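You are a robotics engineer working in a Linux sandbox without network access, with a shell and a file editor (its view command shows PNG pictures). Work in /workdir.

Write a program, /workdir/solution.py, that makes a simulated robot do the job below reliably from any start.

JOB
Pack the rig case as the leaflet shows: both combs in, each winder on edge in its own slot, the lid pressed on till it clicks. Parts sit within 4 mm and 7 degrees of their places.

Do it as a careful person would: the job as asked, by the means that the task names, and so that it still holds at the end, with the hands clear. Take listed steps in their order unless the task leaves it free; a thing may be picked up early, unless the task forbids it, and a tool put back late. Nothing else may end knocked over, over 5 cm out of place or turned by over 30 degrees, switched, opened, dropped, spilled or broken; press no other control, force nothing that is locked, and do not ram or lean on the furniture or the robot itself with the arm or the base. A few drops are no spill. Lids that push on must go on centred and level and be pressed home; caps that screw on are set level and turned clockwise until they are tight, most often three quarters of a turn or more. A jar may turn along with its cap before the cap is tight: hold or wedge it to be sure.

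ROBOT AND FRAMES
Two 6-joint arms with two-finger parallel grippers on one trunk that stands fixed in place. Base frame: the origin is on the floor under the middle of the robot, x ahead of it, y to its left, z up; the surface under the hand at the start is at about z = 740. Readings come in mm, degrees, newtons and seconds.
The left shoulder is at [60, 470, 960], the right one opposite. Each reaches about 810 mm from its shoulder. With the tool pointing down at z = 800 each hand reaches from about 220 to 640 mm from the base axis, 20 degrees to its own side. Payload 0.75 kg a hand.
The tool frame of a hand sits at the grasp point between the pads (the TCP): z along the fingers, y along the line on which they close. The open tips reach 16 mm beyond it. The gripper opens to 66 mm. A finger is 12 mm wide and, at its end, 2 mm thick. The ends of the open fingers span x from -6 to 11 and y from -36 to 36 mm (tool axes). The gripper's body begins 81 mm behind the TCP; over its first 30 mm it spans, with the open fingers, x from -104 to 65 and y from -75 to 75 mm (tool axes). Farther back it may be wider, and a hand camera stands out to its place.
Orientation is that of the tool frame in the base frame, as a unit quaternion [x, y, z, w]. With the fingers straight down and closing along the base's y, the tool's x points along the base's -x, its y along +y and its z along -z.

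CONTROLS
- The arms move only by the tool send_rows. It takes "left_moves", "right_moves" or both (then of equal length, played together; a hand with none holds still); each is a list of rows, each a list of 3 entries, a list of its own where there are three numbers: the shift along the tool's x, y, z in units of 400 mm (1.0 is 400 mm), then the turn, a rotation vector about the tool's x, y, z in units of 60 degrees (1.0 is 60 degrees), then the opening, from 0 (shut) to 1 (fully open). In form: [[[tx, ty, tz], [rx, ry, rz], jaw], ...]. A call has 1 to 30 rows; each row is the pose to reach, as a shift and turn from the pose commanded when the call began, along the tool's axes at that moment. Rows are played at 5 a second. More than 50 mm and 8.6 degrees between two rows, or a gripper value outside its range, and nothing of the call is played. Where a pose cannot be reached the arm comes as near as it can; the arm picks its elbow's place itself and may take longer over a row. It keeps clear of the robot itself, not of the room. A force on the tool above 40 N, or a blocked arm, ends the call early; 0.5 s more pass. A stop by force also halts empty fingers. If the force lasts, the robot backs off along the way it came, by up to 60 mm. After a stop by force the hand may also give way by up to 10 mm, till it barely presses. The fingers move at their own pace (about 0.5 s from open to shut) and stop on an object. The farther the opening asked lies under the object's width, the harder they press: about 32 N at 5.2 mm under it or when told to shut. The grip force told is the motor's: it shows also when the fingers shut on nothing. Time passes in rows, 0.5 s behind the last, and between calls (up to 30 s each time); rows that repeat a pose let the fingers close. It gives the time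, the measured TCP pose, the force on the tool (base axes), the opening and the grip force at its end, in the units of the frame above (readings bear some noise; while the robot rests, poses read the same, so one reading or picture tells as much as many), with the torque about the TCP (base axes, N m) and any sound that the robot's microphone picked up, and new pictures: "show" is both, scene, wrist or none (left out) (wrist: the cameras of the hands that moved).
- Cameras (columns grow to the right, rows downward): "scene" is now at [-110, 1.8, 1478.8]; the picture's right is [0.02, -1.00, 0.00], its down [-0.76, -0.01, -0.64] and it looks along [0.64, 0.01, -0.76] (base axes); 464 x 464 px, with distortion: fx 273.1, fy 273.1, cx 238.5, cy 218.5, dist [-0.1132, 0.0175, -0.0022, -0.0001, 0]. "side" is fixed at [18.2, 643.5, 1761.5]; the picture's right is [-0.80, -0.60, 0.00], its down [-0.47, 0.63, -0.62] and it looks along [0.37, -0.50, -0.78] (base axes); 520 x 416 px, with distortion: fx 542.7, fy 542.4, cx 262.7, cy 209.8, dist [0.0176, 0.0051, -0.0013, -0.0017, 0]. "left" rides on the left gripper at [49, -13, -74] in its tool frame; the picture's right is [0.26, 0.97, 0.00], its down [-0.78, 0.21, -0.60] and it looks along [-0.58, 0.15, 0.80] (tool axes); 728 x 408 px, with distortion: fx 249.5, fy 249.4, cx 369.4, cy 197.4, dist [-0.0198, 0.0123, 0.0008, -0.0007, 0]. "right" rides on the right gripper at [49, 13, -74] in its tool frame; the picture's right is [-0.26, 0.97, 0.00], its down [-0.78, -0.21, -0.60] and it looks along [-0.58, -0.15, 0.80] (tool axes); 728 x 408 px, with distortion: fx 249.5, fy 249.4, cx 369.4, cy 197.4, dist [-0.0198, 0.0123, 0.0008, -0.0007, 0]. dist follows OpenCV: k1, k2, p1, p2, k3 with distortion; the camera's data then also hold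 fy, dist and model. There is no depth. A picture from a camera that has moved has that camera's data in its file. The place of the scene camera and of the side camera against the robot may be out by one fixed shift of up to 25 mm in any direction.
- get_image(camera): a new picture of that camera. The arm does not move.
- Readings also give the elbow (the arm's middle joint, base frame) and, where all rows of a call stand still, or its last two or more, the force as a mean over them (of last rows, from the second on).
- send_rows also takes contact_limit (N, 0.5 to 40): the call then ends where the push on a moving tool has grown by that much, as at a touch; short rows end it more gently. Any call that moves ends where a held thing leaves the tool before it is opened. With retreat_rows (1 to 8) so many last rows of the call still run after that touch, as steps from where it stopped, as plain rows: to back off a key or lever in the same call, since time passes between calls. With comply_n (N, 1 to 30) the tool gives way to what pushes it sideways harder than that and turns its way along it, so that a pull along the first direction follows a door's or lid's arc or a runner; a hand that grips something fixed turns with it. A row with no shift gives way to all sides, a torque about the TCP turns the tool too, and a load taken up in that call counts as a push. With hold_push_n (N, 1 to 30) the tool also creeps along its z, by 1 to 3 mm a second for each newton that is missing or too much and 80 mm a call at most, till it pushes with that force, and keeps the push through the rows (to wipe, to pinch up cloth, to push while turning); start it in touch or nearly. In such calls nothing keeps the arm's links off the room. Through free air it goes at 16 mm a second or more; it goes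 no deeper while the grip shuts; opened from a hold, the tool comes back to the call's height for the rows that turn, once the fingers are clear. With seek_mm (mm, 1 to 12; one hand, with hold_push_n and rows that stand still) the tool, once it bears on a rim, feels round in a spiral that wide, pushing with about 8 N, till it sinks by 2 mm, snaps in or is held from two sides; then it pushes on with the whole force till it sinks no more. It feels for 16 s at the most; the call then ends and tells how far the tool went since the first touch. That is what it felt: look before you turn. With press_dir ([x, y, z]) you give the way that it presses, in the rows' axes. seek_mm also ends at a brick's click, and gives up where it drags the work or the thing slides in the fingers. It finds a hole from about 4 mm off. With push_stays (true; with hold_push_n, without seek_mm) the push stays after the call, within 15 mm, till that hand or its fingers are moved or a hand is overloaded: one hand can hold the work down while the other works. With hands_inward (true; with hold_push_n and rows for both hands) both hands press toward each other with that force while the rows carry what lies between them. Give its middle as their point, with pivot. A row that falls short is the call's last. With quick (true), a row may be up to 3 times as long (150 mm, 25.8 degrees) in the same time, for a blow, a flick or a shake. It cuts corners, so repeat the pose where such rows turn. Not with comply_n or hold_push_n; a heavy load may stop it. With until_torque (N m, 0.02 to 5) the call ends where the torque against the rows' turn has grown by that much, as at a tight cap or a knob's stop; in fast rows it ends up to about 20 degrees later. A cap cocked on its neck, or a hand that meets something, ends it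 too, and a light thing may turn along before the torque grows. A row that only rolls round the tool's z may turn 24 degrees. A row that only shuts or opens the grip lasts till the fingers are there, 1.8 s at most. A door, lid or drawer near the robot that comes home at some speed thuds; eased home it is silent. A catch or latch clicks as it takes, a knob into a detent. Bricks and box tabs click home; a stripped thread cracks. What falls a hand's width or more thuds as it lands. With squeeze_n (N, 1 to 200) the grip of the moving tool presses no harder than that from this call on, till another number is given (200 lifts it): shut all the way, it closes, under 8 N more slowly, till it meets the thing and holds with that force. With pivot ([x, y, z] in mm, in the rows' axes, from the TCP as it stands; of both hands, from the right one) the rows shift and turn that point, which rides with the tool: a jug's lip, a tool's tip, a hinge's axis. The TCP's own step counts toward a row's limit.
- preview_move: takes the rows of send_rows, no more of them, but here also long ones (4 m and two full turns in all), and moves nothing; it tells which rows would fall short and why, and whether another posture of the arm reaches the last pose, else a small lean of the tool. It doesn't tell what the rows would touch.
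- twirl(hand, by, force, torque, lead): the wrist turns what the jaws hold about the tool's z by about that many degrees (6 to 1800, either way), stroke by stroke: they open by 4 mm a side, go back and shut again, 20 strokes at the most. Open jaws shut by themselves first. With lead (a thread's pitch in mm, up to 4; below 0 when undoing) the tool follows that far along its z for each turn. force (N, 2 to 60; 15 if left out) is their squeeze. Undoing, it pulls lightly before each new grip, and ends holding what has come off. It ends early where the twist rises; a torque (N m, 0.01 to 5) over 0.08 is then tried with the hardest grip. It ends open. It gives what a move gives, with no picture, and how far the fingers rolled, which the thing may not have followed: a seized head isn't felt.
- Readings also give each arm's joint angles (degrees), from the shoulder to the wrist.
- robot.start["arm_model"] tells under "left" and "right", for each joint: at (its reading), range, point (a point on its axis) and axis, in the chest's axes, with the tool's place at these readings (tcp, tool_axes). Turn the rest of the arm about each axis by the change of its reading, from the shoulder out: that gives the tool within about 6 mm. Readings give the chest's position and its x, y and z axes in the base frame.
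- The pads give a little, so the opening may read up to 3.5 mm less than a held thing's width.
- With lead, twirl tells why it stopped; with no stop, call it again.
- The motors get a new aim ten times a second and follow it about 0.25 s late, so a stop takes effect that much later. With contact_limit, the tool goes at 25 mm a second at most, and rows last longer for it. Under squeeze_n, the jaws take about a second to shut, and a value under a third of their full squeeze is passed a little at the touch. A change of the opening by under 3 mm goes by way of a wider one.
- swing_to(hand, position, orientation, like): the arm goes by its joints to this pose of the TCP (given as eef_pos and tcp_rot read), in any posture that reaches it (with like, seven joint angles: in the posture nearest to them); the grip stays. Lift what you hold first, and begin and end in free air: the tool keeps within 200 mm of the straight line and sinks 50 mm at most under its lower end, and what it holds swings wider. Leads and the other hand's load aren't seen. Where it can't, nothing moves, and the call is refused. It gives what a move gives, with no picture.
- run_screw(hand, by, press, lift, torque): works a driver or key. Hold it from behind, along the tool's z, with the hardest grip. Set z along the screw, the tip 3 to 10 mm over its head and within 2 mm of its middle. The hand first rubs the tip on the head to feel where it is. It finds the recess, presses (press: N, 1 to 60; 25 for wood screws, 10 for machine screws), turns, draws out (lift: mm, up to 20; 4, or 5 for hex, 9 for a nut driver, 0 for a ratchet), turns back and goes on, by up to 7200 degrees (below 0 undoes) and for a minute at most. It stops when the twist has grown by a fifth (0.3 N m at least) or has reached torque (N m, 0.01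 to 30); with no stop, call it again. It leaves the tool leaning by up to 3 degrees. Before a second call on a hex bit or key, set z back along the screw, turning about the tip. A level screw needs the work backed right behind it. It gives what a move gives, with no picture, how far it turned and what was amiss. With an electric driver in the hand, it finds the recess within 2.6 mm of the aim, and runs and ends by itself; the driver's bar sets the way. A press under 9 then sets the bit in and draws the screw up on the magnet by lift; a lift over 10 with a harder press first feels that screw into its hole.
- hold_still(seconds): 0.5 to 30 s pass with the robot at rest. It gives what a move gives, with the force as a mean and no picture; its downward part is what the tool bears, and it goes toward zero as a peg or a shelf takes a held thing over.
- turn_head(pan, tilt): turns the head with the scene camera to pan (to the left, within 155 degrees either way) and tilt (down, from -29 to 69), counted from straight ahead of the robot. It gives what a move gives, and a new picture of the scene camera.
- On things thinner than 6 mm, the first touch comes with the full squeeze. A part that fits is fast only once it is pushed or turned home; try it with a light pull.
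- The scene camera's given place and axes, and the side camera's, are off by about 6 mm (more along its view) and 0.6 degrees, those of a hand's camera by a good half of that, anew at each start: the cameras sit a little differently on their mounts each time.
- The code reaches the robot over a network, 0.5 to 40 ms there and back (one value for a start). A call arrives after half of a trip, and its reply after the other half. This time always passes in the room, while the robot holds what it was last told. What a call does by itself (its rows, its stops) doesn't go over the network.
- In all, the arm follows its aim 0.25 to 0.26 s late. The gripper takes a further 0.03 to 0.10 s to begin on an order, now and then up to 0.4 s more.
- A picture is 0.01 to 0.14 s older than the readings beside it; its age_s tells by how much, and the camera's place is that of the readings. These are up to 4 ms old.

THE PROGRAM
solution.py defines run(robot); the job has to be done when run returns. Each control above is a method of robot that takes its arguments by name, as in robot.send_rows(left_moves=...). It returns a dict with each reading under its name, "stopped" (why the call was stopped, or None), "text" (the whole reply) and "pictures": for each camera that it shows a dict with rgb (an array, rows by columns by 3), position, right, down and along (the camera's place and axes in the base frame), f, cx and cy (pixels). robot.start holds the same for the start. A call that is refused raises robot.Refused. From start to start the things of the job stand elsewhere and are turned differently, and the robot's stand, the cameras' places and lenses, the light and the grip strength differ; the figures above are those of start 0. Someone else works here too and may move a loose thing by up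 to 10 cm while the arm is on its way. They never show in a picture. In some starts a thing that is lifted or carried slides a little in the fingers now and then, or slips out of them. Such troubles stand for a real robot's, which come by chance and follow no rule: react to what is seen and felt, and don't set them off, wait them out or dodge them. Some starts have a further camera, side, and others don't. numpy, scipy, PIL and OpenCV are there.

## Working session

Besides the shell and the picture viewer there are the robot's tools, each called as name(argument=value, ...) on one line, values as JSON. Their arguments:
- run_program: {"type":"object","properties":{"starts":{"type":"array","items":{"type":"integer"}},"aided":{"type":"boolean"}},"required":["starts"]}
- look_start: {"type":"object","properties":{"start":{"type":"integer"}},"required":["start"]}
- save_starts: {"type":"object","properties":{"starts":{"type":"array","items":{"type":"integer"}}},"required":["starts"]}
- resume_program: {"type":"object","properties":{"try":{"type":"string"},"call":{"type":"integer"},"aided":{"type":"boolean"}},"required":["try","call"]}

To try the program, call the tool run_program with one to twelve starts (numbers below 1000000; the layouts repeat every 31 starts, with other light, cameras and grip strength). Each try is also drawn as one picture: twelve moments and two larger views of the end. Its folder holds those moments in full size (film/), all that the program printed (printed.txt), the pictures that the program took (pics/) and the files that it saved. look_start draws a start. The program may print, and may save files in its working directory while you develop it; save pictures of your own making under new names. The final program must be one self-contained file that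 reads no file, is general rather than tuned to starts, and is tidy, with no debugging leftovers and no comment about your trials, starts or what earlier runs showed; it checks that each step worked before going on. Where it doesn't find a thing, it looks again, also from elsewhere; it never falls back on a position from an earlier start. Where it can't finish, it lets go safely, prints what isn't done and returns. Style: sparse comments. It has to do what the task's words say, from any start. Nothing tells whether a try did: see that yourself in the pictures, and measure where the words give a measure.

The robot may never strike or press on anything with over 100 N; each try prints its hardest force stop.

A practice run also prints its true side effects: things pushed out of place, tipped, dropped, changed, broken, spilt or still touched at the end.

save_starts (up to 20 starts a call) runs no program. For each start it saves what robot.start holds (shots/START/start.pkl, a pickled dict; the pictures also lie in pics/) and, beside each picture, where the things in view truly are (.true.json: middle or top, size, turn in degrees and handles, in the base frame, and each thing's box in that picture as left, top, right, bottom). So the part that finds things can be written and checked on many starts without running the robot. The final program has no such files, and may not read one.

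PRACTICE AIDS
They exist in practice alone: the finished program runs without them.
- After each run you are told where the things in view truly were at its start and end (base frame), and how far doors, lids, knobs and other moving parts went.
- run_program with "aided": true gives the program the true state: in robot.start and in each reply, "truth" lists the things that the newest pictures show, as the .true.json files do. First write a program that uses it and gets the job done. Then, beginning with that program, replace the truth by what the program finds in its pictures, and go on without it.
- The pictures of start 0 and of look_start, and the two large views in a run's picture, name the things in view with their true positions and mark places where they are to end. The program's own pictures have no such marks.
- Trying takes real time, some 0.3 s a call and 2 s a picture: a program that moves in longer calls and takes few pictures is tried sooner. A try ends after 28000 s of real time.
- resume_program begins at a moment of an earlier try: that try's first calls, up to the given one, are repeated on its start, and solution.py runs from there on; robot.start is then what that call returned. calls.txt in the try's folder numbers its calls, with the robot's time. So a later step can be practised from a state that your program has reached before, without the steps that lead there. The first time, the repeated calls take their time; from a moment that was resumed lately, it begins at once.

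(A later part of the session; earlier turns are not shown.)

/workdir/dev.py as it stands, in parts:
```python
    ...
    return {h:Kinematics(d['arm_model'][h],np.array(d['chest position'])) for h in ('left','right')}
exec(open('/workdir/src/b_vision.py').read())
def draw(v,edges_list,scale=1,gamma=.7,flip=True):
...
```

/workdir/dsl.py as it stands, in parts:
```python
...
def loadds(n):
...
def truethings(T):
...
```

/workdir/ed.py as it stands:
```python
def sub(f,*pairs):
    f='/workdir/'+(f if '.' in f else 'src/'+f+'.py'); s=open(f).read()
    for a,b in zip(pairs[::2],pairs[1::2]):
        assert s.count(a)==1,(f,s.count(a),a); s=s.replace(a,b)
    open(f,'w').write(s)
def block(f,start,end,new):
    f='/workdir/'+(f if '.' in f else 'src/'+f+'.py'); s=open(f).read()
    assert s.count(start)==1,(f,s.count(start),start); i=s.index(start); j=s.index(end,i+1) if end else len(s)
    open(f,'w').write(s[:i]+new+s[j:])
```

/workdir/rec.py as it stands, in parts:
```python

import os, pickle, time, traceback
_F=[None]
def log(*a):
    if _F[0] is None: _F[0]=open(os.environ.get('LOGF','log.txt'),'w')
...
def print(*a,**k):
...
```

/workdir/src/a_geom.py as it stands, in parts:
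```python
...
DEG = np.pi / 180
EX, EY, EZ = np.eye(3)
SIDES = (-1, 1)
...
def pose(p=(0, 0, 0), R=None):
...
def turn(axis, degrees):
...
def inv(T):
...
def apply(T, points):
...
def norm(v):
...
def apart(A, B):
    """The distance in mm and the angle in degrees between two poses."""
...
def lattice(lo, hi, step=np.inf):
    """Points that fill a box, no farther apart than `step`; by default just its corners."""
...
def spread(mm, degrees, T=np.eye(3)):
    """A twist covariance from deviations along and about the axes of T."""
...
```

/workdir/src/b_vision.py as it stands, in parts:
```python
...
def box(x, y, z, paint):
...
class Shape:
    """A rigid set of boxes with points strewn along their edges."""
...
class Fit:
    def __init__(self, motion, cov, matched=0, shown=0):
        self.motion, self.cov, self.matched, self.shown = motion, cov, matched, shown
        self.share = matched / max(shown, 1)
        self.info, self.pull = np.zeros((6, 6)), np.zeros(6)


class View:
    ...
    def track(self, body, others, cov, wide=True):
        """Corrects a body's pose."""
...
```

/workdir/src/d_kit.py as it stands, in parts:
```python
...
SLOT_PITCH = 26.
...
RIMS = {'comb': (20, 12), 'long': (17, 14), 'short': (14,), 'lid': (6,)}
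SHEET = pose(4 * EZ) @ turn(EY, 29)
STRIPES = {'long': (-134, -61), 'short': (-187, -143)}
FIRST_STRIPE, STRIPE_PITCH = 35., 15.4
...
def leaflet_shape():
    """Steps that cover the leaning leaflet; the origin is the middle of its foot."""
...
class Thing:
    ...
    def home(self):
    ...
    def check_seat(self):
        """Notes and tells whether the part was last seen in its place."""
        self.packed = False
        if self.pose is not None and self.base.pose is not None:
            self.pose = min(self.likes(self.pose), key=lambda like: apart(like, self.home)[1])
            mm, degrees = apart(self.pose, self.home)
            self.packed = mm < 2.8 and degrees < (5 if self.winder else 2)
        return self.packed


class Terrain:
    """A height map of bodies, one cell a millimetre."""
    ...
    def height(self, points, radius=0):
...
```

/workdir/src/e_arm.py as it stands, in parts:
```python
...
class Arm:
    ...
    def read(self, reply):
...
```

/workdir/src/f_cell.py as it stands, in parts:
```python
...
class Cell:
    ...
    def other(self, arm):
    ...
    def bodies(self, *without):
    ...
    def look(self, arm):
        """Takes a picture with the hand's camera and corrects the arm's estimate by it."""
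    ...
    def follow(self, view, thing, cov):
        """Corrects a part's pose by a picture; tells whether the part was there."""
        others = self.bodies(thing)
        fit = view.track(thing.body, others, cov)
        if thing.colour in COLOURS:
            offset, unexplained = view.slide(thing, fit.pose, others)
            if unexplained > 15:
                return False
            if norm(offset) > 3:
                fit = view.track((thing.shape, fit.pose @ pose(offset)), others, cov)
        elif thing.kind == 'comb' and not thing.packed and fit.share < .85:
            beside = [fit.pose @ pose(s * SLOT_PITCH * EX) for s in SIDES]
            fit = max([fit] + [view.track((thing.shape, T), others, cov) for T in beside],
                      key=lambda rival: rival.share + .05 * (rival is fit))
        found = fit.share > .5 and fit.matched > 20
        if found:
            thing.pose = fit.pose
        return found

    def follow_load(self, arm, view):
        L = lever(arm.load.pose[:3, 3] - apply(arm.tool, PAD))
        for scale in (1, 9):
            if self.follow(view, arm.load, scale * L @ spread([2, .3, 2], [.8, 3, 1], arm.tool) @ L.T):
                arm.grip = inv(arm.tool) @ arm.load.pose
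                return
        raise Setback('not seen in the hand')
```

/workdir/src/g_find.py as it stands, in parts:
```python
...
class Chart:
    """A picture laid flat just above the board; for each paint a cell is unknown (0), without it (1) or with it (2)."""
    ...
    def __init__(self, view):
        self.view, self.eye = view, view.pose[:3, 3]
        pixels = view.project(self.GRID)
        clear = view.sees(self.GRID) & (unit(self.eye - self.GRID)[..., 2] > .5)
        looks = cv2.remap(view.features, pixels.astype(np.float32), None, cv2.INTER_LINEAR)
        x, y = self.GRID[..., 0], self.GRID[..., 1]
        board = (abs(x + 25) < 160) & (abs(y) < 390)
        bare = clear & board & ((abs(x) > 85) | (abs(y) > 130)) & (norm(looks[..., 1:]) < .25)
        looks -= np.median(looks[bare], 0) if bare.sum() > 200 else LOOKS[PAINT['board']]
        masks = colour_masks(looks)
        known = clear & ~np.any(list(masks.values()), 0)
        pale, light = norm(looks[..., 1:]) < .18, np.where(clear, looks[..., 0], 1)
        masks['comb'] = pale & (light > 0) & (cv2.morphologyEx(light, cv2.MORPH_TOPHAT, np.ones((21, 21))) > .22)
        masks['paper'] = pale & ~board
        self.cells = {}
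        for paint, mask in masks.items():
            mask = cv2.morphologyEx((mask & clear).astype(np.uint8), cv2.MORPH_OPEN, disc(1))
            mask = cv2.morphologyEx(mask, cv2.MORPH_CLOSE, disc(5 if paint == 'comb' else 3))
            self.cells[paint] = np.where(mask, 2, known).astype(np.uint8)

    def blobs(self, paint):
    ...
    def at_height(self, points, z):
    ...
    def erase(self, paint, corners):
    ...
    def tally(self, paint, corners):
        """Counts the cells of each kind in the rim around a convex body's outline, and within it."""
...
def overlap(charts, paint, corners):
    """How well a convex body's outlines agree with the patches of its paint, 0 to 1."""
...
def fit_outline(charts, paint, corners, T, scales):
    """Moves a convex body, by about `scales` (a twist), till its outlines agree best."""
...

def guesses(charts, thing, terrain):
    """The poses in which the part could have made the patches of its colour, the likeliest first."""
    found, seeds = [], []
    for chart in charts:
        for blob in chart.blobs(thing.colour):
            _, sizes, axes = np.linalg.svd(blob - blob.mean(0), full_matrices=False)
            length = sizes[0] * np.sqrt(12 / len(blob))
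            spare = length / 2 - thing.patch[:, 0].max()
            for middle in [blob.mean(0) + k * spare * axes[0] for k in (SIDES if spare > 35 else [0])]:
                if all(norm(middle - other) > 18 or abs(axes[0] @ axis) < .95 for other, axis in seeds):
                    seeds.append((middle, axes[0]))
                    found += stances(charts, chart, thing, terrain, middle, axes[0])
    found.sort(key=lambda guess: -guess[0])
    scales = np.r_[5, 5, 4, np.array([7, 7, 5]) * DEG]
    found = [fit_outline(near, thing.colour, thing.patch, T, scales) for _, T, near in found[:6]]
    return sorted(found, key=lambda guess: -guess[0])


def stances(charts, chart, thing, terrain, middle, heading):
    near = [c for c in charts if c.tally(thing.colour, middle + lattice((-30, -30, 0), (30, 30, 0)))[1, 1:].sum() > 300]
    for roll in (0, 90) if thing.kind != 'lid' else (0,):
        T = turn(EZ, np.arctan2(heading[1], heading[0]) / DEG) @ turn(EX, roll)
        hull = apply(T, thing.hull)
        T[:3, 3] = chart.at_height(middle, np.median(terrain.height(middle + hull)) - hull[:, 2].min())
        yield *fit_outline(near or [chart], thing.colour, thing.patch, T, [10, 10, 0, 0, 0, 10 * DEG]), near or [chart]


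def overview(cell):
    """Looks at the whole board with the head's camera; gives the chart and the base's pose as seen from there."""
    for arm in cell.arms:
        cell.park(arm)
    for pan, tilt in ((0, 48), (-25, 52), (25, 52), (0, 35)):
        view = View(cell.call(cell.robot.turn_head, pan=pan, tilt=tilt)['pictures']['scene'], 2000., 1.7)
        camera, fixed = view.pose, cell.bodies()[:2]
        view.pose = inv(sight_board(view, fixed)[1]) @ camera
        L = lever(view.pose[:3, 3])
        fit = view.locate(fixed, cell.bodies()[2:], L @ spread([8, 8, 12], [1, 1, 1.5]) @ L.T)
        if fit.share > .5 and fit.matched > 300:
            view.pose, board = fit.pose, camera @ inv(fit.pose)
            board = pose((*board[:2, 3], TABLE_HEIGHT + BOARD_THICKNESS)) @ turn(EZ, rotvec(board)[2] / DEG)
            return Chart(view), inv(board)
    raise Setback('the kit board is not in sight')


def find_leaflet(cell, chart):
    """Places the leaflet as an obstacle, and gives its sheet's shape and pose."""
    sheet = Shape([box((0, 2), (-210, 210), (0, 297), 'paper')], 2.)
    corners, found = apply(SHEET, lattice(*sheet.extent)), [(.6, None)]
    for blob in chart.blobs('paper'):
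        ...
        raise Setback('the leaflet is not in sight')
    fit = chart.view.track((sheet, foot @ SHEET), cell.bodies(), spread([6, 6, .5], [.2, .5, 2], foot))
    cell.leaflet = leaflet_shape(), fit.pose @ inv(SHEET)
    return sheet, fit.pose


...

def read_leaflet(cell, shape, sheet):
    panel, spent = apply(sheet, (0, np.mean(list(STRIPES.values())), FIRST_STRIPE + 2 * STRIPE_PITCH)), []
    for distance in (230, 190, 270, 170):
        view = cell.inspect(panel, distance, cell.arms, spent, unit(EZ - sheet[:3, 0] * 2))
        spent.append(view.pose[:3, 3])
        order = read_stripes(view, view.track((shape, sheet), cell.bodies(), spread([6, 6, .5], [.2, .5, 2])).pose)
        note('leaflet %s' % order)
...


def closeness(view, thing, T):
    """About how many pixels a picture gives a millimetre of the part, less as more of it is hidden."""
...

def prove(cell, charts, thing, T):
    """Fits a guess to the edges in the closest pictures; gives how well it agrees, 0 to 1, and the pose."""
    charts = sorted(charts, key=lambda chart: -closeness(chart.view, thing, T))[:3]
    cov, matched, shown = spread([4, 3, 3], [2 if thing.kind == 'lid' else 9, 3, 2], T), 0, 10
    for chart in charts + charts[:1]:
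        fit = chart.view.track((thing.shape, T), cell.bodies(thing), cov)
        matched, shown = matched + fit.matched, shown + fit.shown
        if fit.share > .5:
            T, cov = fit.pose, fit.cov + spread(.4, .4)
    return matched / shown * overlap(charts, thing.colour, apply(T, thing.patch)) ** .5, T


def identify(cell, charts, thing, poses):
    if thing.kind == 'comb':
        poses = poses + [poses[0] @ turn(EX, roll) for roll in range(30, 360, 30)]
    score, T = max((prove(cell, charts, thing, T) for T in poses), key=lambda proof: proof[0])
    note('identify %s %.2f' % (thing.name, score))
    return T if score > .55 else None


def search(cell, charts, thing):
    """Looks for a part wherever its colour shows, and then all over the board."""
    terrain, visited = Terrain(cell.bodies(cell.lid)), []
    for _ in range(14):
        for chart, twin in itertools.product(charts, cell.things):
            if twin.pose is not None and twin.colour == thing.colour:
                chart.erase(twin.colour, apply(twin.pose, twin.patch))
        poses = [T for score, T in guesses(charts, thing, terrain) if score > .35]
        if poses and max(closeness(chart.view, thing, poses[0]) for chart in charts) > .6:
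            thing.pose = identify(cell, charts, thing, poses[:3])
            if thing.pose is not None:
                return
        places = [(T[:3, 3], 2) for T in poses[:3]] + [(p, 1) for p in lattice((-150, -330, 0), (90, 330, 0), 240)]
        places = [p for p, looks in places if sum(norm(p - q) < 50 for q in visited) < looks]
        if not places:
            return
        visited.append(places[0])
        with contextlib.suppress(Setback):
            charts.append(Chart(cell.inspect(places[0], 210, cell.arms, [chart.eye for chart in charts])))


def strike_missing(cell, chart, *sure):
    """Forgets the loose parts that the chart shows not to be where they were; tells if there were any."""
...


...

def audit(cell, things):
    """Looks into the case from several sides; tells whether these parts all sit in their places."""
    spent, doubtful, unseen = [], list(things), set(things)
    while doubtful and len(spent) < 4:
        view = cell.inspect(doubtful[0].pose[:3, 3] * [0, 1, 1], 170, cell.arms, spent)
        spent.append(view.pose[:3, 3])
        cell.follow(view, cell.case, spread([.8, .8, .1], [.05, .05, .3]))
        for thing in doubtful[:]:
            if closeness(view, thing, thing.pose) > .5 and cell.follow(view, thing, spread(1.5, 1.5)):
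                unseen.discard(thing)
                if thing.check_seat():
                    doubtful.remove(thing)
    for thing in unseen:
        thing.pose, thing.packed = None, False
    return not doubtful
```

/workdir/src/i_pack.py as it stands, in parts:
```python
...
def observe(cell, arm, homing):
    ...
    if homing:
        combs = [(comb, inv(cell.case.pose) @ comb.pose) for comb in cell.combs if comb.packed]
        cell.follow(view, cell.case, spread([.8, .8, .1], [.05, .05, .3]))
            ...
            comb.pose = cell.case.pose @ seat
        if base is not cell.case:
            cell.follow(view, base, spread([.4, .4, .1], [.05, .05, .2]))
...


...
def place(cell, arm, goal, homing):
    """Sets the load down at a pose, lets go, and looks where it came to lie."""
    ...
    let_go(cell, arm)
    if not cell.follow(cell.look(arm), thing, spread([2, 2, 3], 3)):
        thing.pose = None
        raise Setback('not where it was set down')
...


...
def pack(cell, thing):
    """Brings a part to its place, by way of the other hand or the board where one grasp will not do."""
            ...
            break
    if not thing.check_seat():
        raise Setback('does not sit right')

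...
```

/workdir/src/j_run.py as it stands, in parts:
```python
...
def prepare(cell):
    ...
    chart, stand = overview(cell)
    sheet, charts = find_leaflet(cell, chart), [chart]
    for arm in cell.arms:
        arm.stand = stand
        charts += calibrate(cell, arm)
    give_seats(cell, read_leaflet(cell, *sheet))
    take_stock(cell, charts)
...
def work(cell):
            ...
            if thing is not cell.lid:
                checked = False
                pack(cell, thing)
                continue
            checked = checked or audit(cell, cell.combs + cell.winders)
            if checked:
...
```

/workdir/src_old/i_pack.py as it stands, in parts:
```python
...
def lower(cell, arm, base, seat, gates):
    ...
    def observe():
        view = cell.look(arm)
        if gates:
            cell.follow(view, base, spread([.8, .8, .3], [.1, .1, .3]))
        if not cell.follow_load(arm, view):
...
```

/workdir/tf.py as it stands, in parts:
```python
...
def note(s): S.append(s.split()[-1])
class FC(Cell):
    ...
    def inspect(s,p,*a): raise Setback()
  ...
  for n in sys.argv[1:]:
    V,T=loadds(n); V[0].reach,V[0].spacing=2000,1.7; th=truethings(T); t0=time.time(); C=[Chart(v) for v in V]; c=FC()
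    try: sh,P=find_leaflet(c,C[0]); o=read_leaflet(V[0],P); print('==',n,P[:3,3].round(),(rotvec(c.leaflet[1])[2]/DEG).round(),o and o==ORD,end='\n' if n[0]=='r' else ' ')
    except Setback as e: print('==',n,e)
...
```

View /workdir/v/a.png

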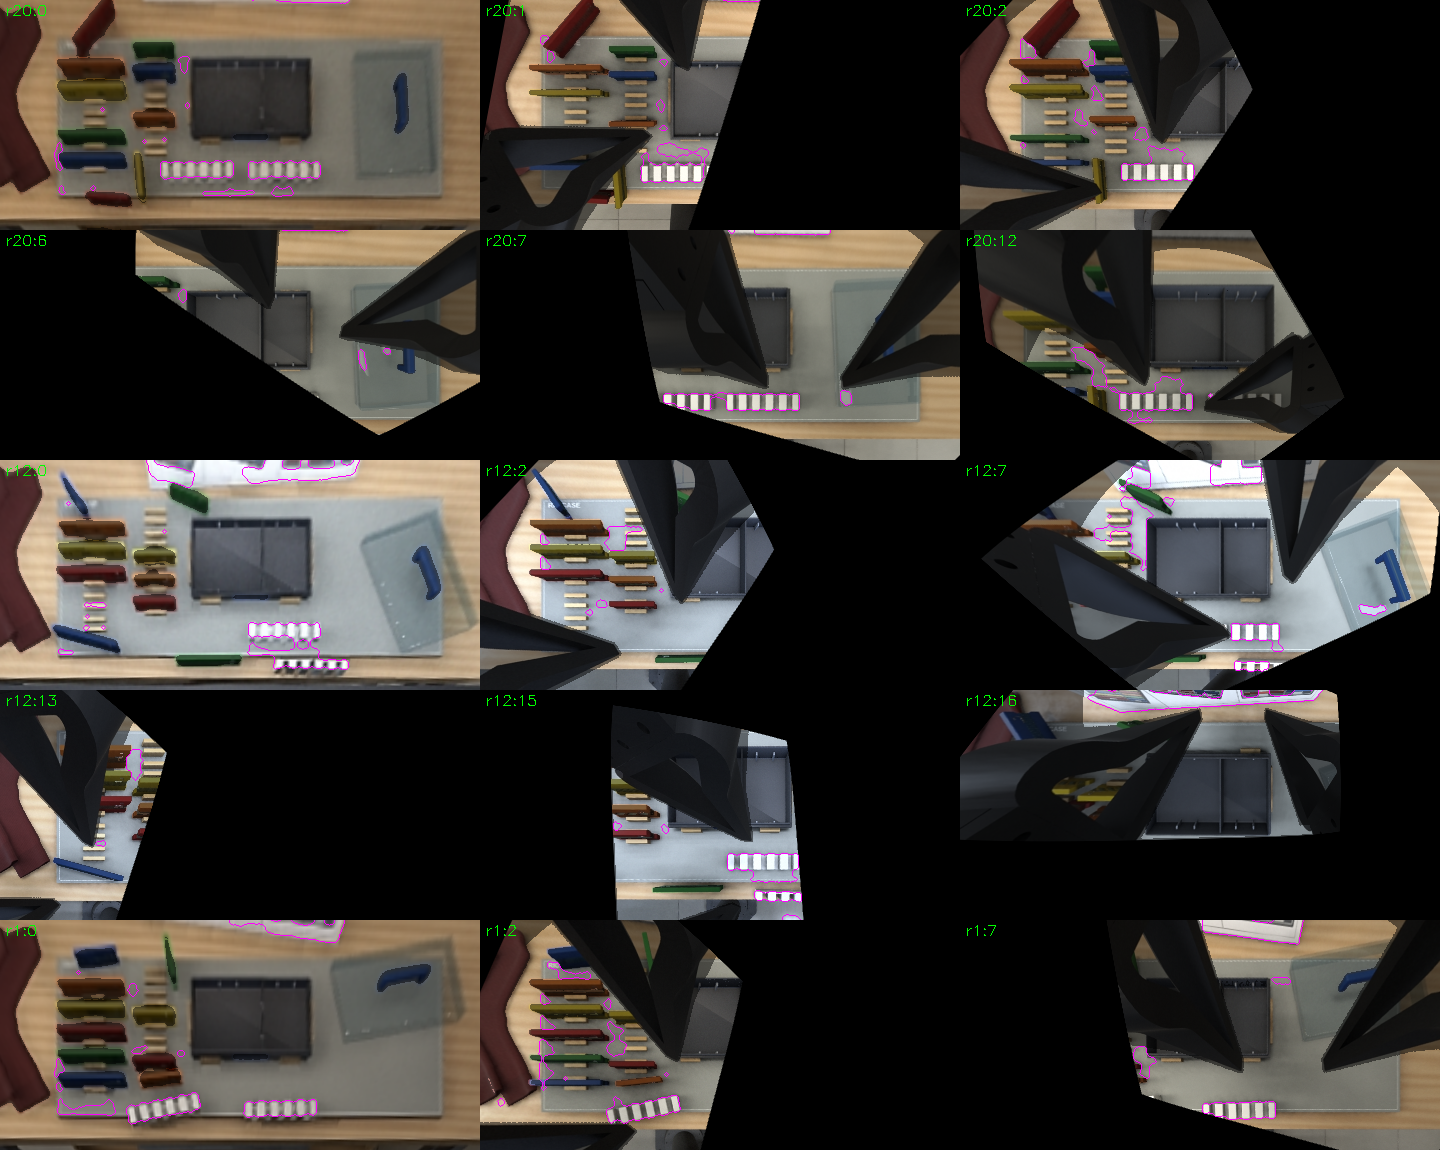

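```bash
cd /workdir && export OMP_NUM_THREADS=1 && cat > tg.py <<'E'
exec(open('/workdir/tf.py').read().split("if __name__")[0])
for n in sys.argv[2:]:
    V,T=loadds(n); V=V[:11]; V[0].reach,V[0].spacing=2000,1.7; th=truethings(T); C=[Chart(v) for v in V]; c=FC(); sh,P=find_leaflet(c,C[0])
    x=[t for t in c.things if sys.argv[1] in t.name][0]
    for ch in C: ch.erase(x.colour,apply(P,lattice(*sh.extent)))
    print('==',n,[(y.t['centre'],y.t['tilt']) for y in th if y.name==x.name])
    G=guesses(C,x,Terrain(c.bodies()))
    for s,T in G: print('  %.2f'%s,T[:3,3],T[2,:3],'%.2f'%prove(c,C,x,T)[0])
    for s,T in G[:2]*(x.kind=='comb'):
        print('   rolls',[('%.2f'%p[0],int(np.arctan2(p[1][2,1],p[1][2,2])/DEG)) for p in (prove(c,C,x,T@turn(EX,r)) for r in range(0,360,30))])
E
python3 tg.py comb r20 r12 r1 r9; python3 tg.py lid r20 r12 r1 r9
```

```text
== r20 [(array([-143.,  106.,    8.]), 0), (array([-143.,  -66.,    8.]), 0)]
  0.73 [-143.22  106.03   11.75] [-0.01 -0.08  1.  ] 0.77
  0.73 [-142.98  105.18   11.5 ] [ 0.01 -0.02  1.  ] 0.77
  0.71 [-142.06  -67.      8.45] [-0.04  0.02  1.  ] 0.77
  0.70 [-141.9   -67.12    9.43] [-0.01  0.01  1.  ] 0.77
  0.70 [-141.58  105.34   14.5 ] [0.02 0.99 0.15] 0.52
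  0.69 [-142.03  -65.13    9.36] [ 0.03 -0.03  1.  ] 0.77
   rolls [('0.77', 0), ('0.77', 0), ('0.53', 53), ('0.52', 85), ('0.54', 114), ('0.75', 177), ('0.75', 179), ('0.74', -178), ('0.57', -124), ('0.49', -87), ('0.55', -54), ('0.78', 0)]
   rolls [('0.77', 0), ('0.78', 0), ('0.51', 54), ('0.49', 86), ('0.57', 124), ('0.71', 171), ('0.75', 179), ('0.73', -173), ('0.50', -110), ('0.50', -86), ('0.53', -38), ('0.77', 0)]
== r12 [(array([-210., -120.,    3.]), 90), (array([-143.,  -66.,    8.]), 0)]
  0.73 [-142.44  -64.89   13.23] [0.03 0.95 0.3 ] 0.39
  0.72 [-142.38  -64.85   13.13] [0.04 0.96 0.28] 0.39
  0.72 [-141.84  -64.49   13.82] [0.06 0.95 0.3 ] 0.34
  0.68 [-143.55  -67.88   11.3 ] [0.   0.05 1.  ] 0.75
  0.67 [-143.4   -66.38   10.69] [-0.01  0.04  1.  ] 0.75
  0.67 [-143.78  -66.3     9.22] [0.01 0.07 1.  ] 0.75
   rolls [('0.39', 87), ('0.38', 93), ('0.37', 125), ('0.64', -179), ('0.65', -179), ('0.59', -164), ('0.43', -123), ('0.39', -95), ('0.34', -41), ('0.75', 0), ('0.72', 0), ('0.36', 39)]
   rolls [('0.39', 88), ('0.44', 95), ('0.37', 126), ('0.64', -179), ('0.62', -167), ('0.58', -163), ('0.40', -115), ('0.39', -89), ('0.32', -37), ('0.75', 0), ('0.74', 0), ('0.38', 41)]
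== r1 [(array([-179.,  172.,    8.]), 0), (array([-180.,  -59.,    8.]), 0)]
  0.80 [-176.71  172.76   12.93] [-0.06  0.97  0.22] 0.41
  0.79 [-178.58  172.84   10.11] [-0.01 -0.06  1.  ] 0.69
  0.77 [-176.17  173.07   10.41] [ 0.02  0.98 -0.21] 0.48
  0.76 [-178.47  172.86    9.4 ] [-0.    0.02  1.  ] 0.70
  0.72 [-179.07  -58.04   15.16] [ 0.03  0.96 -0.28] 0.38
  0.67 [-181.01  -57.27   11.22] [0.04 0.07 1.  ] 0.74
   rolls [('0.41', 77), ('0.51', 128), ('0.49', 130), ('0.69', -179), ('0.67', -178), ('0.49', -121), ('0.48', -88), ('0.44', -49), ('0.44', -48), ('0.68', 0), ('0.69', 1), ('0.50', 26)]
   rolls [('0.69', 0), ('0.69', 1), ('0.48', 59), ('0.45', 88), ('0.50', 129), ('0.50', 131), ('0.67', -178), ('0.66', -177), ('0.50', -130), ('0.47', -87), ('0.45', -48), ('0.68', 0)]
== r9 [(array([122., -11.,   8.]), 0), (array([-207., -110.,   -4.]), 0)]
  0.80 [-206.72 -109.48    0.1 ] [-0.02  1.   -0.06] 0.34
  0.73 [127.12  -8.54   8.46] [-0.06  0.48  0.87] 0.45
  0.71 [-209.91 -107.12    7.51] [0.02 0.98 0.22] 0.38
  0.71 [-209.89 -109.53    0.93] [-0.04 -0.09  1.  ] 0.67
  0.68 [119.61 -11.53  14.26] [ 0.   -0.44  0.9 ] 0.68
  0.67 [-207.03 -110.1     3.13] [-0.01  1.    0.06] 0.36
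   rolls [('0.34', 93), ('0.36', 117), ('0.41', 155), ('0.49', 179), ('0.42', -146), ('0.48', -123), ('0.38', -86), ('0.30', -47), ('0.68', -1), ('0.68', 0), ('0.60', 0), ('0.47', 61)]
   rolls [('0.45', 32), ('0.40', 60), ('0.40', 79), ('0.48', 120), ('0.59', 172), ('0.60', 176), ('0.44', -146), ('0.51', -128), ('0.46', -107), ('0.35', -52), ('0.63', -4), ('0.67', -1)]
== r20 [(array([ -30., -284.,   25.]), 0)]
  0.82 [ -32.96 -284.72   30.88] [-0.02 -0.02  1.  ] 0.57
  0.82 [ -32.   -284.51   31.42] [ 0.03 -0.01  1.  ] 0.52
  0.82 [ -31.49 -284.88   31.3 ] [ 0.01 -0.02  1.  ] 0.57
  0.80 [ -30.26 -284.41   29.61] [ 0.06 -0.02  1.  ] 0.51
  0.74 [ 46.3  192.22   9.74] [ 0.06 -0.    1.  ] 0.22
  0.73 [ 46.3  192.91   9.96] [ 0.02 -0.01  1.  ] 0.24
== r12 [(array([ -47., -333.,   25.]), 0)]
  0.78 [-164.56  309.05    5.43] [-0.02  0.05  1.  ] 0.17
  0.77 [-165.94  309.72    5.34] [ 0.01 -0.14  0.99] 0.17
  0.73 [122.6  352.07   6.43] [-0.17  0.13  0.98] 0.17
  0.73 [ -44.33 -337.44   25.58] [ 0.04 -0.21  0.98] 0.62
  0.73 [ -45.44 -337.16   26.93] [-0.01 -0.22  0.98] 0.62
  0.72 [ -45.02 -336.82   27.14] [ 0.05 -0.22  0.97] 0.61
== r1 [(array([  57., -290.,   25.]), 0)]
  0.80 [  57.28 -290.07   29.22] [-0.01  0.01  1.  ] 0.63
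  0.80 [122.57 301.98   4.46] [0.05 0.1  0.99] 0.17
  0.79 [  57.34 -290.27   28.54] [-0.01  0.01  1.  ] 0.63
  0.79 [123.04 300.8    4.3 ] [0.03 0.11 0.99] 0.17
  0.78 [  58.03 -290.21   28.73] [0.   0.02 1.  ] 0.65
  0.78 [  57.52 -290.18   28.7 ] [ 0. -0.  1.] 0.63
== r9 [(array([ -12., -306.,   25.]), 0)]
  0.79 [ -12.86 -307.63   27.02] [ 0.   -0.05  1.  ] 0.59
  0.79 [ -13.65 -307.6    27.82] [ 0.03 -0.05  1.  ] 0.59
  0.76 [ -13.36 -307.35   26.58] [ 0.02 -0.04  1.  ] 0.68
  0.76 [ -13.03 -307.36   27.24] [ 0.01 -0.04  1.  ] 0.64
  0.74 [-125.86  295.79    9.8 ] [0.13 0.08 0.99] 0.15
  0.67 [-126.38  322.01   11.02] [0.11 0.1  0.99] 0.15
```

```bash
cd /workdir && grep -B32 -m1 -n "xxxx" runs/011_start9/log.txt; awk '/PLAN long red/{f=1} f{print} /released/&&f{c++; if(c==1) exit}' runs/011_start9/log.txt | cut -c1-170 | tail -32; grep "released" runs/011_start9/log.txt runs/011_start1/log.txt | cut -c1-120
```

```text
[270 472s] follow comb True 80 0.67 moved [0.1 -0.6 -0. -0. 0. 0. ] est-true [-0.1 1. 0.7] yaw -0.0 tilt 0.5/0
[270 472s] follow long red winder True 108 0.68 moved [-0.1 -0.2 -0.2 -0.6 -0. 0.1] est-true [-0. -0.4 -0.8] yaw -0.9 tilt 0.7/2
[271 473s]  aligned off [-0.1 0.3 31.1 0.1 0. 0.2]
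[272 474s] look left   n 335 share 0.95 corr [0.1 -0. 0. 0. 0. 0. ] w 8.7
[272 474s] follow case True 98 0.92 moved [0. -0.2 -0. -0. 0. 0.1] est-true [-0.1 1.6 -11.9] yaw -89.9 tilt 0.0/0
[272 474s] follow comb True 87 0.95 moved [0.2 -1. -0. 0. 0. 0. ] est-true [0.1 -0.2 0.7] yaw 0.1 tilt 0.5/0
[272 474s] follow long red winder True 101 0.79 moved [0. 0. 0. -0.2 -0. -0. ] est-true [-0.3 -0.5 -0.8] yaw -0.9 tilt 0.4/2
[272 474s]  p 0.0 f -3.1 w 0 off [-0.3 1.8 31.4 -0. 0. 0. ]
[273 475s]  p 2.4 f -2.5 w 0 off [0.2 0.8 30.3 -0.3 -0.3 0.1]
[274 476s]  p 1.5 f -2.0 w 0 off [-0.7 0.9 26.3 -0.4 -0.4 0.3]
[275 477s]  p 2.1 f -2.1 w 0 off [-1. 0.9 23.6 -0.5 -0.6 0.3]
[276 478s]  p 4.7 f 0.2 w 0 off [-0.1 0.3 23.1 -0.8 -0.8 0.3]
[277 479s]  p 5.2 f 0.3 w 0 off [-0.2 -0.5 20.8 -1.1 -1. 0.3]
[278 480s]  p 4.8 f 1.2 w 0 off [-0.4 0. 17.6 -1.2 -1.2 0.4]
[279 481s]  p 7.4 f 2.0 w 0 off [0.3 -0.8 17.4 -1.4 -1.3 0.4]
[280 482s]  p 5.5 f 1.1 w 0 off [-0.5 0.1 15.2 -1.4 -1.3 0.3]
[281 483s]  p 6.7 f 3.8 w 0 off [-0.5 -0.1 13.7 -1.4 -1.3 0.3]
[283 488s] look left   n 229 share 0.81 corr [0.1 -0. -0.1 -0. -0.1 0. ] w 8.7
[283 488s] follow case True 118 0.8 moved [-0. -1.6 -0. -0. -0. 0.1] est-true [-0.1 -0. -11.9] yaw -89.9 tilt 0.0/0
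[283 488s] follow comb True 76 0.89 moved [-0.2 1.1 -0. -0. 0. -0. ] est-true [-0.1 -0.7 0.6] yaw 0.1 tilt 0.5/0
[283 488s] follow long red winder True 113 0.83 moved [-0. -0.1 -0. 0.1 -0. 0.3] est-true [-0.7 -0.9 -1.7] yaw -0.4 tilt 2.2/4
[283 488s]  p 3.7 f 2.1 w 1 off [-0.6 -1.1 10.6 -1.3 -1.4 0.4]
[284 489s]  p 8.3 f 3.6 w 1 off [1.2 -0.9 10.8 -1.6 -1.6 0.3]
[286 494s] look left   n 231 share 0.82 corr [0.1 0.1 -0.1 -0. -0. -0. ] w 8.7
[286 494s] follow case True 112 0.74 moved [-0. -0.1 -0. 0. 0. -0. ] est-true [-0.1 -0.1 -11.9] yaw -89.9 tilt 0.0/0
[286 494s] follow comb True 109 0.96 moved [0.9 0. -0. -0. 0. 0.1] est-true [-0.2 0.2 0.6] yaw 0.2 tilt 0.5/0
[286 494s] follow long red winder True 112 0.83 moved [0. 0.2 -0. 0.1 -0. -0.1] est-true [-0.3 -0.1 -1.6] yaw -0.7 tilt 2.1/4
[286 494s]  p 0.9 f 1.2 w 2 off [-0.1 0.9 3.7 -1.2 -1.3 0.1]
[287 495s]  p 4.8 f 3.9 w 2 off [0. 0.7 3.5 -1.2 -1.4 0. ]
[290 499s] look left   n 500 share 0.89 corr [-0.1 0.1 -0. 0. 0. -0. ] w 66.1
[290 499s] follow long red winder True 123 0.91 moved [0.6 -0.2 -2.4 -0.5 1.2 0.3] est-true [0.4 0.5 0.8] yaw 0.6 tilt 1.8/0
[290 499s]  released off [1.5 -1.1 1. -1.8 -0.1 0.6]
runs/011_start9/log.txt:[100 224s]  released off [-0.1 0.2 0.3 0. -0.5 -0.4]
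runs/011_start9/log.txt:[133 273s]  released off [-1.8 -0.1 0. 0.3 0.1 0.1]
runs/011_start9/log.txt:[163 311s]  released off [1.4 -0.5 -0.1 -0.5 -0.3 0. ]
runs/011_start9/log.txt:[198 373s]  released off [1.3 0.7 -0. -0.4 0.4 0.3]
runs/011_start9/log.txt:[226 407s]  released off [-0.6 -0.6 0.1 0.2 0.3 0.7]
runs/011_start9/log.txt:[257 450s]  released off [-0.2 1.3 0.6 -0.4 0.6 0.6]
runs/011_start9/log.txt:[290 499s]  released off [1.5 -1.1 1. -1.8 -0.1 0.6]
runs/011_start9/log.txt:[311 525s]  released off [-0.6 0.4 0.8 -0.4 1.2 0.6]
runs/011_start9/log.txt:[339 563s]  released off [0.9 1.2 1.7 1.1 -0. -0.7]
runs/011_start9/log.txt:[382 632s]  released off [0.3 -1.9 2.2 -0.2 -0.5 0.3]
runs/011_start9/log.txt:[405 664s]  released off [-1. 0.1 0.5 -0.3 0.7 0.5]
runs/011_start9/log.txt:[434 704s]  released off [1.1 2.8 1.2 0.2 -0.6 0.3]
runs/011_start9/log.txt:[458 742s]  released off [0.5 0.6 0.5 -0. -1.3 0.6]
runs/011_start9/log.txt:[485 780s]  released off [0. 0.7 0.3 -0.5 0.1 -0.7]
runs/011_start9/log.txt:[558 898s]  released off [-0.9 0.4 -0.3 0. -0.4 -0.6]
runs/011_start9/log.txt:[583 932s]  released off [-0.1 -3. 0.8 0.5 -0.1 0.5]
runs/011_start9/log.txt:[626 1010s]  released off [-1.2 1.5 -0.2 -0.4 0.7 -0.3]
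runs/011_start9/log.txt:[667 1072s]  released off [0.7 -0.4 1.2 -0.9 1.5 -0.7]
runs/011_start9/log.txt:[708 1131s]  released off [-0. -0. 0.2 -0.6 0.4 -0.2]
runs/011_start9/log.txt:[751 1196s]  released off [0.5 0.7 0. 0.9 -0.1 -1.1]
runs/011_start9/log.txt:[788 1252s]  released off [1.2 1.3 2.1 -2. 0.2 -0.5]
runs/011_start9/log.txt:[828 1316s]  released off [0.5 1.9 2.2 -2. 1.3 -0.9]
runs/011_start9/log.txt:[856 1349s]  released off [0.6 1.4 2.3 0.1 0.8 -1. ]
runs/011_start1/log.txt:[56 104s]  released off [0.1 0.4 -0.4 0.3 -0.1 0.2]
runs/011_start1/log.txt:[86 152s]  released off [0.9 0.5 0.3 -0. -0.1 -0.1]
runs/011_start1/log.txt:[112 187s]  released off [1.7 -0.6 1.5 -0.2 1.3 -0.1]
runs/011_start1/log.txt:[142 226s]  released off [1.8 1. 1.2 -0.4 0.8 -0.1]
runs/011_start1/log.txt:[174 272s]  released off [-0.9 -0.9 1.9 0.3 -0. 0.3]
runs/011_start1/log.txt:[205 312s]  released off [0.8 -1.1 0.7 -1.1 1.2 0.2]
runs/011_start1/log.txt:[237 350s]  released off [1.8 -1.1 1.3 -2.9 -0.7 0.2]
runs/011_start1/log.txt:[259 377s]  released off [-0.4 1.1 0.7 -0.5 0.5 0.4]
runs/011_start1/log.txt:[287 418s]  released off [0.6 -1.6 0.7 0.5 0.4 0.4]
runs/011_start1/log.txt:[318 462s]  released off [-1.3 0.6 0.1 0.4 -0.7 -0.1]
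runs/011_start1/log.txt:[345 495s]  released off [-0.1 0.4 0.6 0.4 0.4 0.2]
runs/011_start1/log.txt:[370 541s]  released off [0.4 -0.3 0.1 0.5 0.2 -0.5]
runs/011_start1/log.txt:[400 582s]  released off [-0.1 0.9 -0.3 -1.2 0.4 -0.7]
runs/011_start1/log.txt:[426 618s]  released off [0.9 -1.2 0.8 0. 1.1 0.1]
runs/011_start1/log.txt:[474 700s]  released off [-1.3 -0.4 0.1 0.3 0.3 -0. ]
runs/011_start1/log.txt:[517 764s]  released off [-0.2 -0.7 -0.5 0.8 -0.3 0.2]
runs/011_start1/log.txt:[556 822s]  released off [0.8 0.9 4.3 -0.3 0.3 0.2]
runs/011_start1/log.txt:[586 856s]  released off [-0.2 -1.5 -0.1 -0.1 1. -0.5]
runs/011_start1/log.txt:[632 931s]  released off [2.5 0.7 -0.1 0.4 1.2 0.1]
runs/011_start1/log.txt:[672 993s]  released off [-1.5 -1. 0.2 0.4 -1. -0.4]
runs/011_start1/log.txt:[713 1056s]  released off [0.6 2.4 3.9 -0.6 -0.9 0.4]
```

```bash
cd /workdir && export OMP_NUM_THREADS=1 && cat > /tmp/e.py <<'E'
from ed import *
sub('b_vision',"""        self.share = matched / max(shown, 1)
""","""        self.share = matched / max(shown, 1)
        self.evidence = matched * self.share ** 2
""")
sub('d_kit',"""SHEET = pose(4 * EZ) @ turn(EY, 29)
""","""SHEET = Shape([box((0, 2), (-210, 210), (0, 297), 'paper')], 2.)
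SHEET_LEAN = pose(4 * EZ) @ turn(EY, 29)
""","self.packed = mm < 2.8 and degrees < (5 if self.winder else 2)","self.packed = mm < (3.5 if self.winder else 2.5) and degrees < (5 if self.winder else 2)")
block('f_cell',"        elif thing.kind == 'comb' and not thing.packed","        found = fit.share","""        elif thing.kind == 'comb' and not thing.packed and fit.share < .85:
            rivals = [fit.pose @ T for T in (pose(SLOT_PITCH * EX), pose(-SLOT_PITCH * EX), turn(EX, 180))]
            fit = max([fit] + [view.track((thing.shape, T), others, cov) for T in rivals],
                      key=lambda rival: rival.evidence * (1.2 if rival is fit else 1))
""")
sub('f_cell',"""    def follow_load(self""","""    def follow_case(self, view):
        before = self.case.pose
        self.follow(view, self.case, spread([.8, .8, .1], [.05, .05, .3]))
        for thing in self.things:
            if thing.packed:
                thing.pose = self.case.pose @ inv(before) @ thing.pose

    def confirm(self, view, thing):
        \"\"\"Tells whether a picture shows the part right down in its place.\"\"\"
        play = ([2, .7, .2], [.5, .3, 1]) if thing.winder else ([.6, .6, .2], [.1, .1, .4])
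        fit = view.track((thing.shape, thing.home), self.bodies(thing), spread(*play, thing.home))
        note('confirm %s %d %.2f' % (thing.name, fit.matched, fit.share))
        if fit.share > .7 and fit.matched > 30:
            thing.pose = fit.pose
            return thing.check_seat()
        return False

    def follow_load(self""")
sub('g_find',"pale & (light > 0) &","pale & (light > .14) &",
"""    sheet = Shape([box((0, 2), (-210, 210), (0, 297), 'paper')], 2.)
    corners, found = apply(SHEET, lattice(*sheet.extent)), [(.6, None)]""","""    corners, found = apply(SHEET_LEAN, lattice(*SHEET.extent)), [(.6, None)]""",
"""Places the leaflet as an obstacle, and gives its sheet's shape and pose.""","""Places the leaflet by its white sheet.""",
"""    fit = chart.view.track((sheet, foot @ SHEET), cell.bodies(), spread([6, 6, .5], [.2, .5, 2], foot))
    cell.leaflet = leaflet_shape(), fit.pose @ inv(SHEET)
    return sheet, fit.pose
""","""    fit = chart.view.track((SHEET, foot @ SHEET_LEAN), cell.bodies(), spread([6, 6, .5], [.2, .5, 2], foot))
    cell.leaflet = leaflet_shape(), fit.pose @ inv(SHEET_LEAN)
""","""def read_leaflet(cell, shape, sheet):
    panel, spent = apply(sheet, (0, np.mean(list(STRIPES.values())), FIRST_STRIPE + 2 * STRIPE_PITCH)), []
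""","""def read_leaflet(cell):
    sheet, spent = cell.leaflet[1] @ SHEET_LEAN, []
    panel = apply(sheet, (0, np.mean(list(STRIPES.values())), FIRST_STRIPE + 2 * STRIPE_PITCH))
""","view.track((shape, sheet), cell","view.track((SHEET, sheet), cell")
block('g_find',"def guesses(","def overview(",'''def guesses(charts, thing, terrain):
    """The poses in which the part could have made the patches of its colour, by places, the likeliest first."""
    found, seeds = [], []
    for chart in charts:
        for blob in chart.blobs(thing.colour):
            _, sizes, axes = np.linalg.svd(blob - blob.mean(0), full_matrices=False)
            spare = sizes[0] * np.sqrt(3 / len(blob)) - thing.patch[:, 0].max()
            for middle in [blob.mean(0) + k * spare * axes[0] for k in (SIDES if spare > 35 else [0])]:
                if all(norm(middle - other) > 18 or abs(axes[0] @ axis) < .95 for other, axis in seeds):
                    seeds.append((middle, axes[0]))
                    found += stances(charts, chart, thing, terrain, middle, axes[0])
    places, scales = [], np.r_[5, 5, 4, np.array([7, 7, 5]) * DEG]
    found.sort(key=lambda guess: -guess[0])
    while found and len(places) < 4:
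        here = [guess for guess in found if apart(guess[1], found[0][1])[0] < 25]
        found = [guess for guess in found if apart(guess[1], here[0][1])[0] >= 25]
        firsts = {abs(T[2, 2]) > .5: (T, near) for _, T, near in reversed(here)}
        scores, poses = zip(*(fit_outline(near, thing.colour, thing.patch, T, scales) for T, near in firsts.values()))
        places.append((max(scores), poses))
    return [poses for score, poses in sorted(places, key=lambda place: -place[0]) if score > .35]


def stances(charts, chart, thing, terrain, middle, heading):
    around = middle + lattice((-30, -30, 0), (30, 30, 0))
    near = [other for other in charts if other is chart or other.tally(thing.colour, around)[1, 1:].sum() > 300]
    for roll in (0, 90) if thing.kind != 'lid' else (0,):
        T = turn(EZ, np.arctan2(heading[1], heading[0]) / DEG) @ turn(EX, roll)
        hull = apply(T, thing.hull)
        T[:3, 3] = chart.at_height(middle, np.median(terrain.height(middle + hull)) - hull[:, 2].min())
        yield *fit_outline(near, thing.colour, thing.patch, T, [10, 10, 0, 0, 0, 10 * DEG]), near


''')
block('g_find',"def prove(","def strike_missing(",'''def prove(cell, charts, thing, T):
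    """Fits a guess to the edges in the closest pictures; gives how well it agrees (0 to 1), on how much, and the pose."""
    charts = sorted(charts, key=lambda chart: -closeness(chart.view, thing, T))[:3]
    cov, matched, shown = spread([4, 3, 3], [2 if thing.kind == 'lid' else 9, 3, 2], T), 0, 10
    for chart in charts + charts[:1]:
        fit = chart.view.track((thing.shape, T), cell.bodies(thing), cov)
        matched, shown = matched + fit.matched, shown + fit.shown
        if fit.share > .5:
            T, cov = fit.pose, fit.cov + spread(.4, .4)
    return matched / shown * overlap(charts, thing.colour, apply(T, thing.patch)) ** .5, matched, T


def identify(cell, charts, thing, poses):
    """The best of these poses, if any is good; a comb's outline does not tell which way its teeth point."""
    poses = [T for T in poses if max(closeness(chart.view, thing, T) for chart in charts) > .6]
    score, _, T = max([(0, 0, None)] + [prove(cell, charts, thing, T) for T in poses], key=lambda proof: proof[0])
    if thing.kind == 'comb' and score > .2:
        score, _, T = max((prove(cell, charts, thing, T @ turn(EX, roll)) for roll in range(0, 360, 30)),
                          key=lambda proof: proof[0] ** 2 * proof[1])
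    note('identify %s %.2f' % (thing.name, score))
    return T if score > (.45 if thing.kind == 'lid' else .55) else None


def search(cell, charts, thing):
    """Looks for a part wherever its colour shows, and then all over the board."""
    terrain, visited = Terrain(cell.bodies(cell.lid)), []
    known = [apply(twin.pose, twin.patch) for twin in cell.things if twin.pose is not None and twin.colour == thing.colour]
    known.append(apply(cell.leaflet[1] @ SHEET_LEAN, lattice(*SHEET.extent)))
    for _ in range(14):
        for chart, corners in itertools.product(charts, known):
            chart.erase(thing.colour, corners)
        guessed = guesses(charts, thing, terrain)
        thing.pose = identify(cell, charts, thing, sum(guessed, ()))
        places = [(poses[0][:3, 3], 2) for poses in guessed] + [(p, 1) for p in lattice((-150, -330, 0), (90, 330, 0), 240)]
        places = [p for p, looks in places if sum(norm(p - q) < 50 for q in visited) < looks]
        if thing.pose is not None or not places:
            return
        visited.append(places[0])
        with contextlib.suppress(Setback):
            charts.append(Chart(cell.inspect(places[0], 210, cell.arms, [chart.eye for chart in charts])))


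''')
block('g_find',"def audit(",None,'''def audit(cell, things):
    """Looks at these parts, from several sides if need be; tells whether they all sit in their places."""
    spent, doubtful = [], list(things)
    for suspect in things:
        for distance in (160, 140, 180):
            if suspect in doubtful:
                view = cell.inspect(suspect.home[:3, 3], distance, cell.arms, spent)
                spent = spent[-2:] + [view.pose[:3, 3]]
                cell.follow_case(view)
                doubtful = [t for t in doubtful if not (closeness(view, t, t.home) > .7 and cell.confirm(view, t))]
        if suspect in doubtful:
            if not cell.follow(view, suspect, spread([3, 3, 4], 4)):
                suspect.pose = None
            suspect.check_seat()
    return all(thing.packed for thing in things)
''')
block('i_pack',"        combs = [(comb, inv","        if base is not cell.case","        cell.follow_case(view)\n")
sub('i_pack',"""    if not cell.follow(cell.look(arm), thing, spread([2, 2, 3], 3)):
        thing.pose = None""","""    view = cell.look(arm)
    if not (homing and cell.confirm(view, thing) or cell.follow(view, thing, spread([2, 2, 3], 3))):
        thing.pose = None""","""    if not thing.check_seat():
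        raise""","""    if not (thing.check_seat() or audit(cell, [thing])):
        raise""")
sub('j_run',"    sheet, charts = find_leaflet(cell, chart), [chart]\n","    charts = [chart]\n    find_leaflet(cell, chart)\n","read_leaflet(cell, *sheet)","read_leaflet(cell)",
"""                checked = False
                pack(cell, thing)
""","""                checked = False
                if not thing.packed:
                    pack(cell, thing)
""","audit(cell, cell.combs + cell.winders)","audit(cell, cell.winders)")
sub('tf.py',"sh,P=find_leaflet(c,C[0]); o=read_leaflet(V[0],P);","find_leaflet(c,C[0]); P=c.leaflet[1]; o=0;","V,T=loadds(n); V[0]","V,T=loadds(n); V=V[:int(os.environ.get('NV',12))]; V[0]","S=[]\n","import os\nS=[]\n")
E
python3 /tmp/e.py 2>&1 || PYTHONPATH=. python3 /tmp/e.py; (python3 tf.py r12 r20 r1 r9 > /tmp/a.txt & python3 tf.py r7 r19 r22 r30 > /tmp/b.txt; wait; cat /tmp/a.txt /tmp/b.txt)
```

```text
== r12 [171.  -6. -12.] 3.0 0
  lid ['0.62'] 1.0 0.6 0.3;  comb ['0.00', '0.00'] False;  comb ['0.00', '0.00'] False;  long red ['0.85'] 0.2 0.0 0.4;  long orange ['0.74'] 1.1 0.0 0.5;  long yellow ['0.82'] 0.5 0.0 0.3;  long green ['0.51', '0.51'] False;  long blue ['0.88'] 0.4 0.2 0.3;  short red ['0.74'] 0.3 0.1 1.1;  short orange ['0.79'] 0.2 0.0 0.1;  short yellow ['0.76'] 0.3 0.0 0.1;  short green ['0.78'] 0.7 0.2 0.8;  short blue ['0.75'] 1.2 0.1 2.3;18.7s
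== r20 [217.   7. -12.] -1.0 0
  lid ['0.52'] 9.0 0.2 0.6;  comb ['0.79'] 0.6 0.0 0.3;  comb ['0.74'] 1.0 0.0 0.5;  long red ['0.86'] 0.8 0.1 0.8;  long orange ['0.74'] 0.4 0.0 0.2;  long yellow ['0.82'] 0.4 0.0 0.2;  long green ['0.82'] 0.3 0.1 0.7;  long blue ['0.87'] 0.6 0.1 0.8;  short red ['0.17', '0.17'] False;  short orange ['0.78'] 0.4 0.1 0.2;  short yellow ['0.77'] 0.5 0.0 0.3;  short green ['0.74'] 0.4 0.3 1.2;  short blue ['0.80'] 0.3 0.1 0.6;17.8s
== r1 [203.  28. -12.] -8.0 0
  lid ['0.63'] 0.8 0.2 0.3;  comb ['0.68'] 0.9 0.2 0.9;  comb ['0.73'] 0.7 0.3 0.6;  long red ['0.83'] 0.4 0.0 0.1;  long orange ['0.68'] 1.8 0.0 7.3;  long yellow ['0.80'] 0.5 0.1 0.5;  long green ['0.79'] 0.9 0.0 0.6;  long blue ['0.82'] 0.6 0.0 0.3;  short red ['0.70'] 0.4 0.0 1.4;  short orange ['0.74'] 0.3 0.2 0.5;  short yellow ['0.77'] 1.4 0.2 0.7;  short green ['0.72'] 3.0 0.3 1.4;  short blue ['0.72'] 1.6 0.4 2.3;8.4s
== r9 [206.   3. -12.] 8.0 0
  lid ['0.59'] 4.9 0.2 0.9;  comb ['0.58'] 1.6 0.2 2.9;  comb ['0.00', '0.00'] False;  long red ['0.81'] 0.3 0.1 0.3;  long orange ['0.81'] 1.2 0.3 3.0;  long yellow ['0.61'] 0.4 0.6 4.5;  long green ['0.79'] 1.1 0.1 0.9;  long blue ['0.79'] 0.7 0.0 0.3;  short red ['0.87'] 0.4 0.4 0.4;  short orange ['0.73'] 1.2 0.1 1.0;  short yellow ['0.76'] 0.5 0.2 0.6;  short green ['0.85'] 0.9 0.1 2.3;  short blue ['0.76'] 0.5 0.6 0.2;10.4s
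== r7 [194. -26. -12.] 2.0 0
  lid ['0.70'] 0.8 0.3 0.3;  comb ['0.76'] 0.4 0.2 0.3;  comb ['0.74'] 1.6 0.1 1.0;  long red ['0.78'] 0.5 0.0 0.5;  long orange ['0.88'] 0.6 0.1 0.6;  long yellow ['0.75'] 0.2 0.1 0.6;  long green ['0.81'] 0.7 0.0 0.4;  long blue ['0.79'] 0.6 0.0 1.0;  short red ['0.88'] 0.7 0.2 1.1;  short orange ['0.00', '0.00'] False;  short yellow ['0.69'] 0.4 0.1 0.6;  short green ['0.74'] 0.3 0.5 1.0;  short blue ['0.84'] 0.2 0.3 0.8;9.8s
== r19 [219.  -1. -12.] -8.0 0
  lid ['0.76'] 0.6 0.3 0.2;  comb ['0.84'] 0.7 0.1 0.7;  comb ['0.83'] 0.8 0.0 0.6;  long red ['0.78'] 0.8 0.0 0.3;  long orange ['0.83'] 1.2 0.5 0.8;  long yellow ['0.70'] 0.8 0.0 1.1;  long green ['0.84'] 0.8 0.1 0.3;  long blue ['0.79'] 0.8 0.0 0.2;  short red ['0.79'] 0.4 0.0 0.4;  short orange ['0.81'] 0.6 0.2 0.4;  short yellow ['0.79'] 0.6 0.5 0.5;  short green ['0.75'] 0.3 0.5 1.7;  short blue ['0.79'] 1.1 0.0 0.6;8.2s
== r22 [217. -56. -12.] 6.0 0
  lid ['0.73'] 0.3 0.3 0.3;  comb ['0.80'] 0.5 0.6 0.2;  comb ['0.74'] 1.2 0.2 0.6;  long red ['0.77'] 0.4 0.0 0.2;  long orange ['0.89'] 1.3 0.6 1.3;  long yellow ['0.75'] 1.1 0.6 2.7;  long green ['0.52', '0.52'] False;  long blue ['0.77'] 0.5 0.0 0.4;  short red ['0.79'] 1.0 0.0 1.4;  short orange ['0.81'] 0.5 0.1 0.5;  short yellow ['0.73'] 0.4 0.1 1.1;  short green ['0.81'] 1.5 1.0 2.6;  short blue ['0.81'] 0.6 0.6 1.0;14.1s
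== r30 [214.   6. -12.] 10.0 0
  lid ['0.73'] 1.0 0.1 0.1;  comb ['0.78'] 0.7 0.6 1.1;  comb ['0.72'] 0.5 0.0 0.2;  long red ['0.77'] 0.7 0.0 1.0;  long orange ['0.88'] 0.7 0.5 0.8;  long yellow ['0.74'] 0.5 0.3 0.1;  long green ['0.77'] 0.3 0.0 0.6;  long blue ['0.39', '0.39'] False;  short red ['0.76'] 0.6 0.3 1.4;  short orange ['0.68'] 0.4 0.0 0.2;  short yellow ['0.81'] 0.5 0.5 1.2;  short green ['0.80'] 0.5 0.1 1.0;  short blue ['0.87'] 0.4 0.2 1.0;11.7s
```

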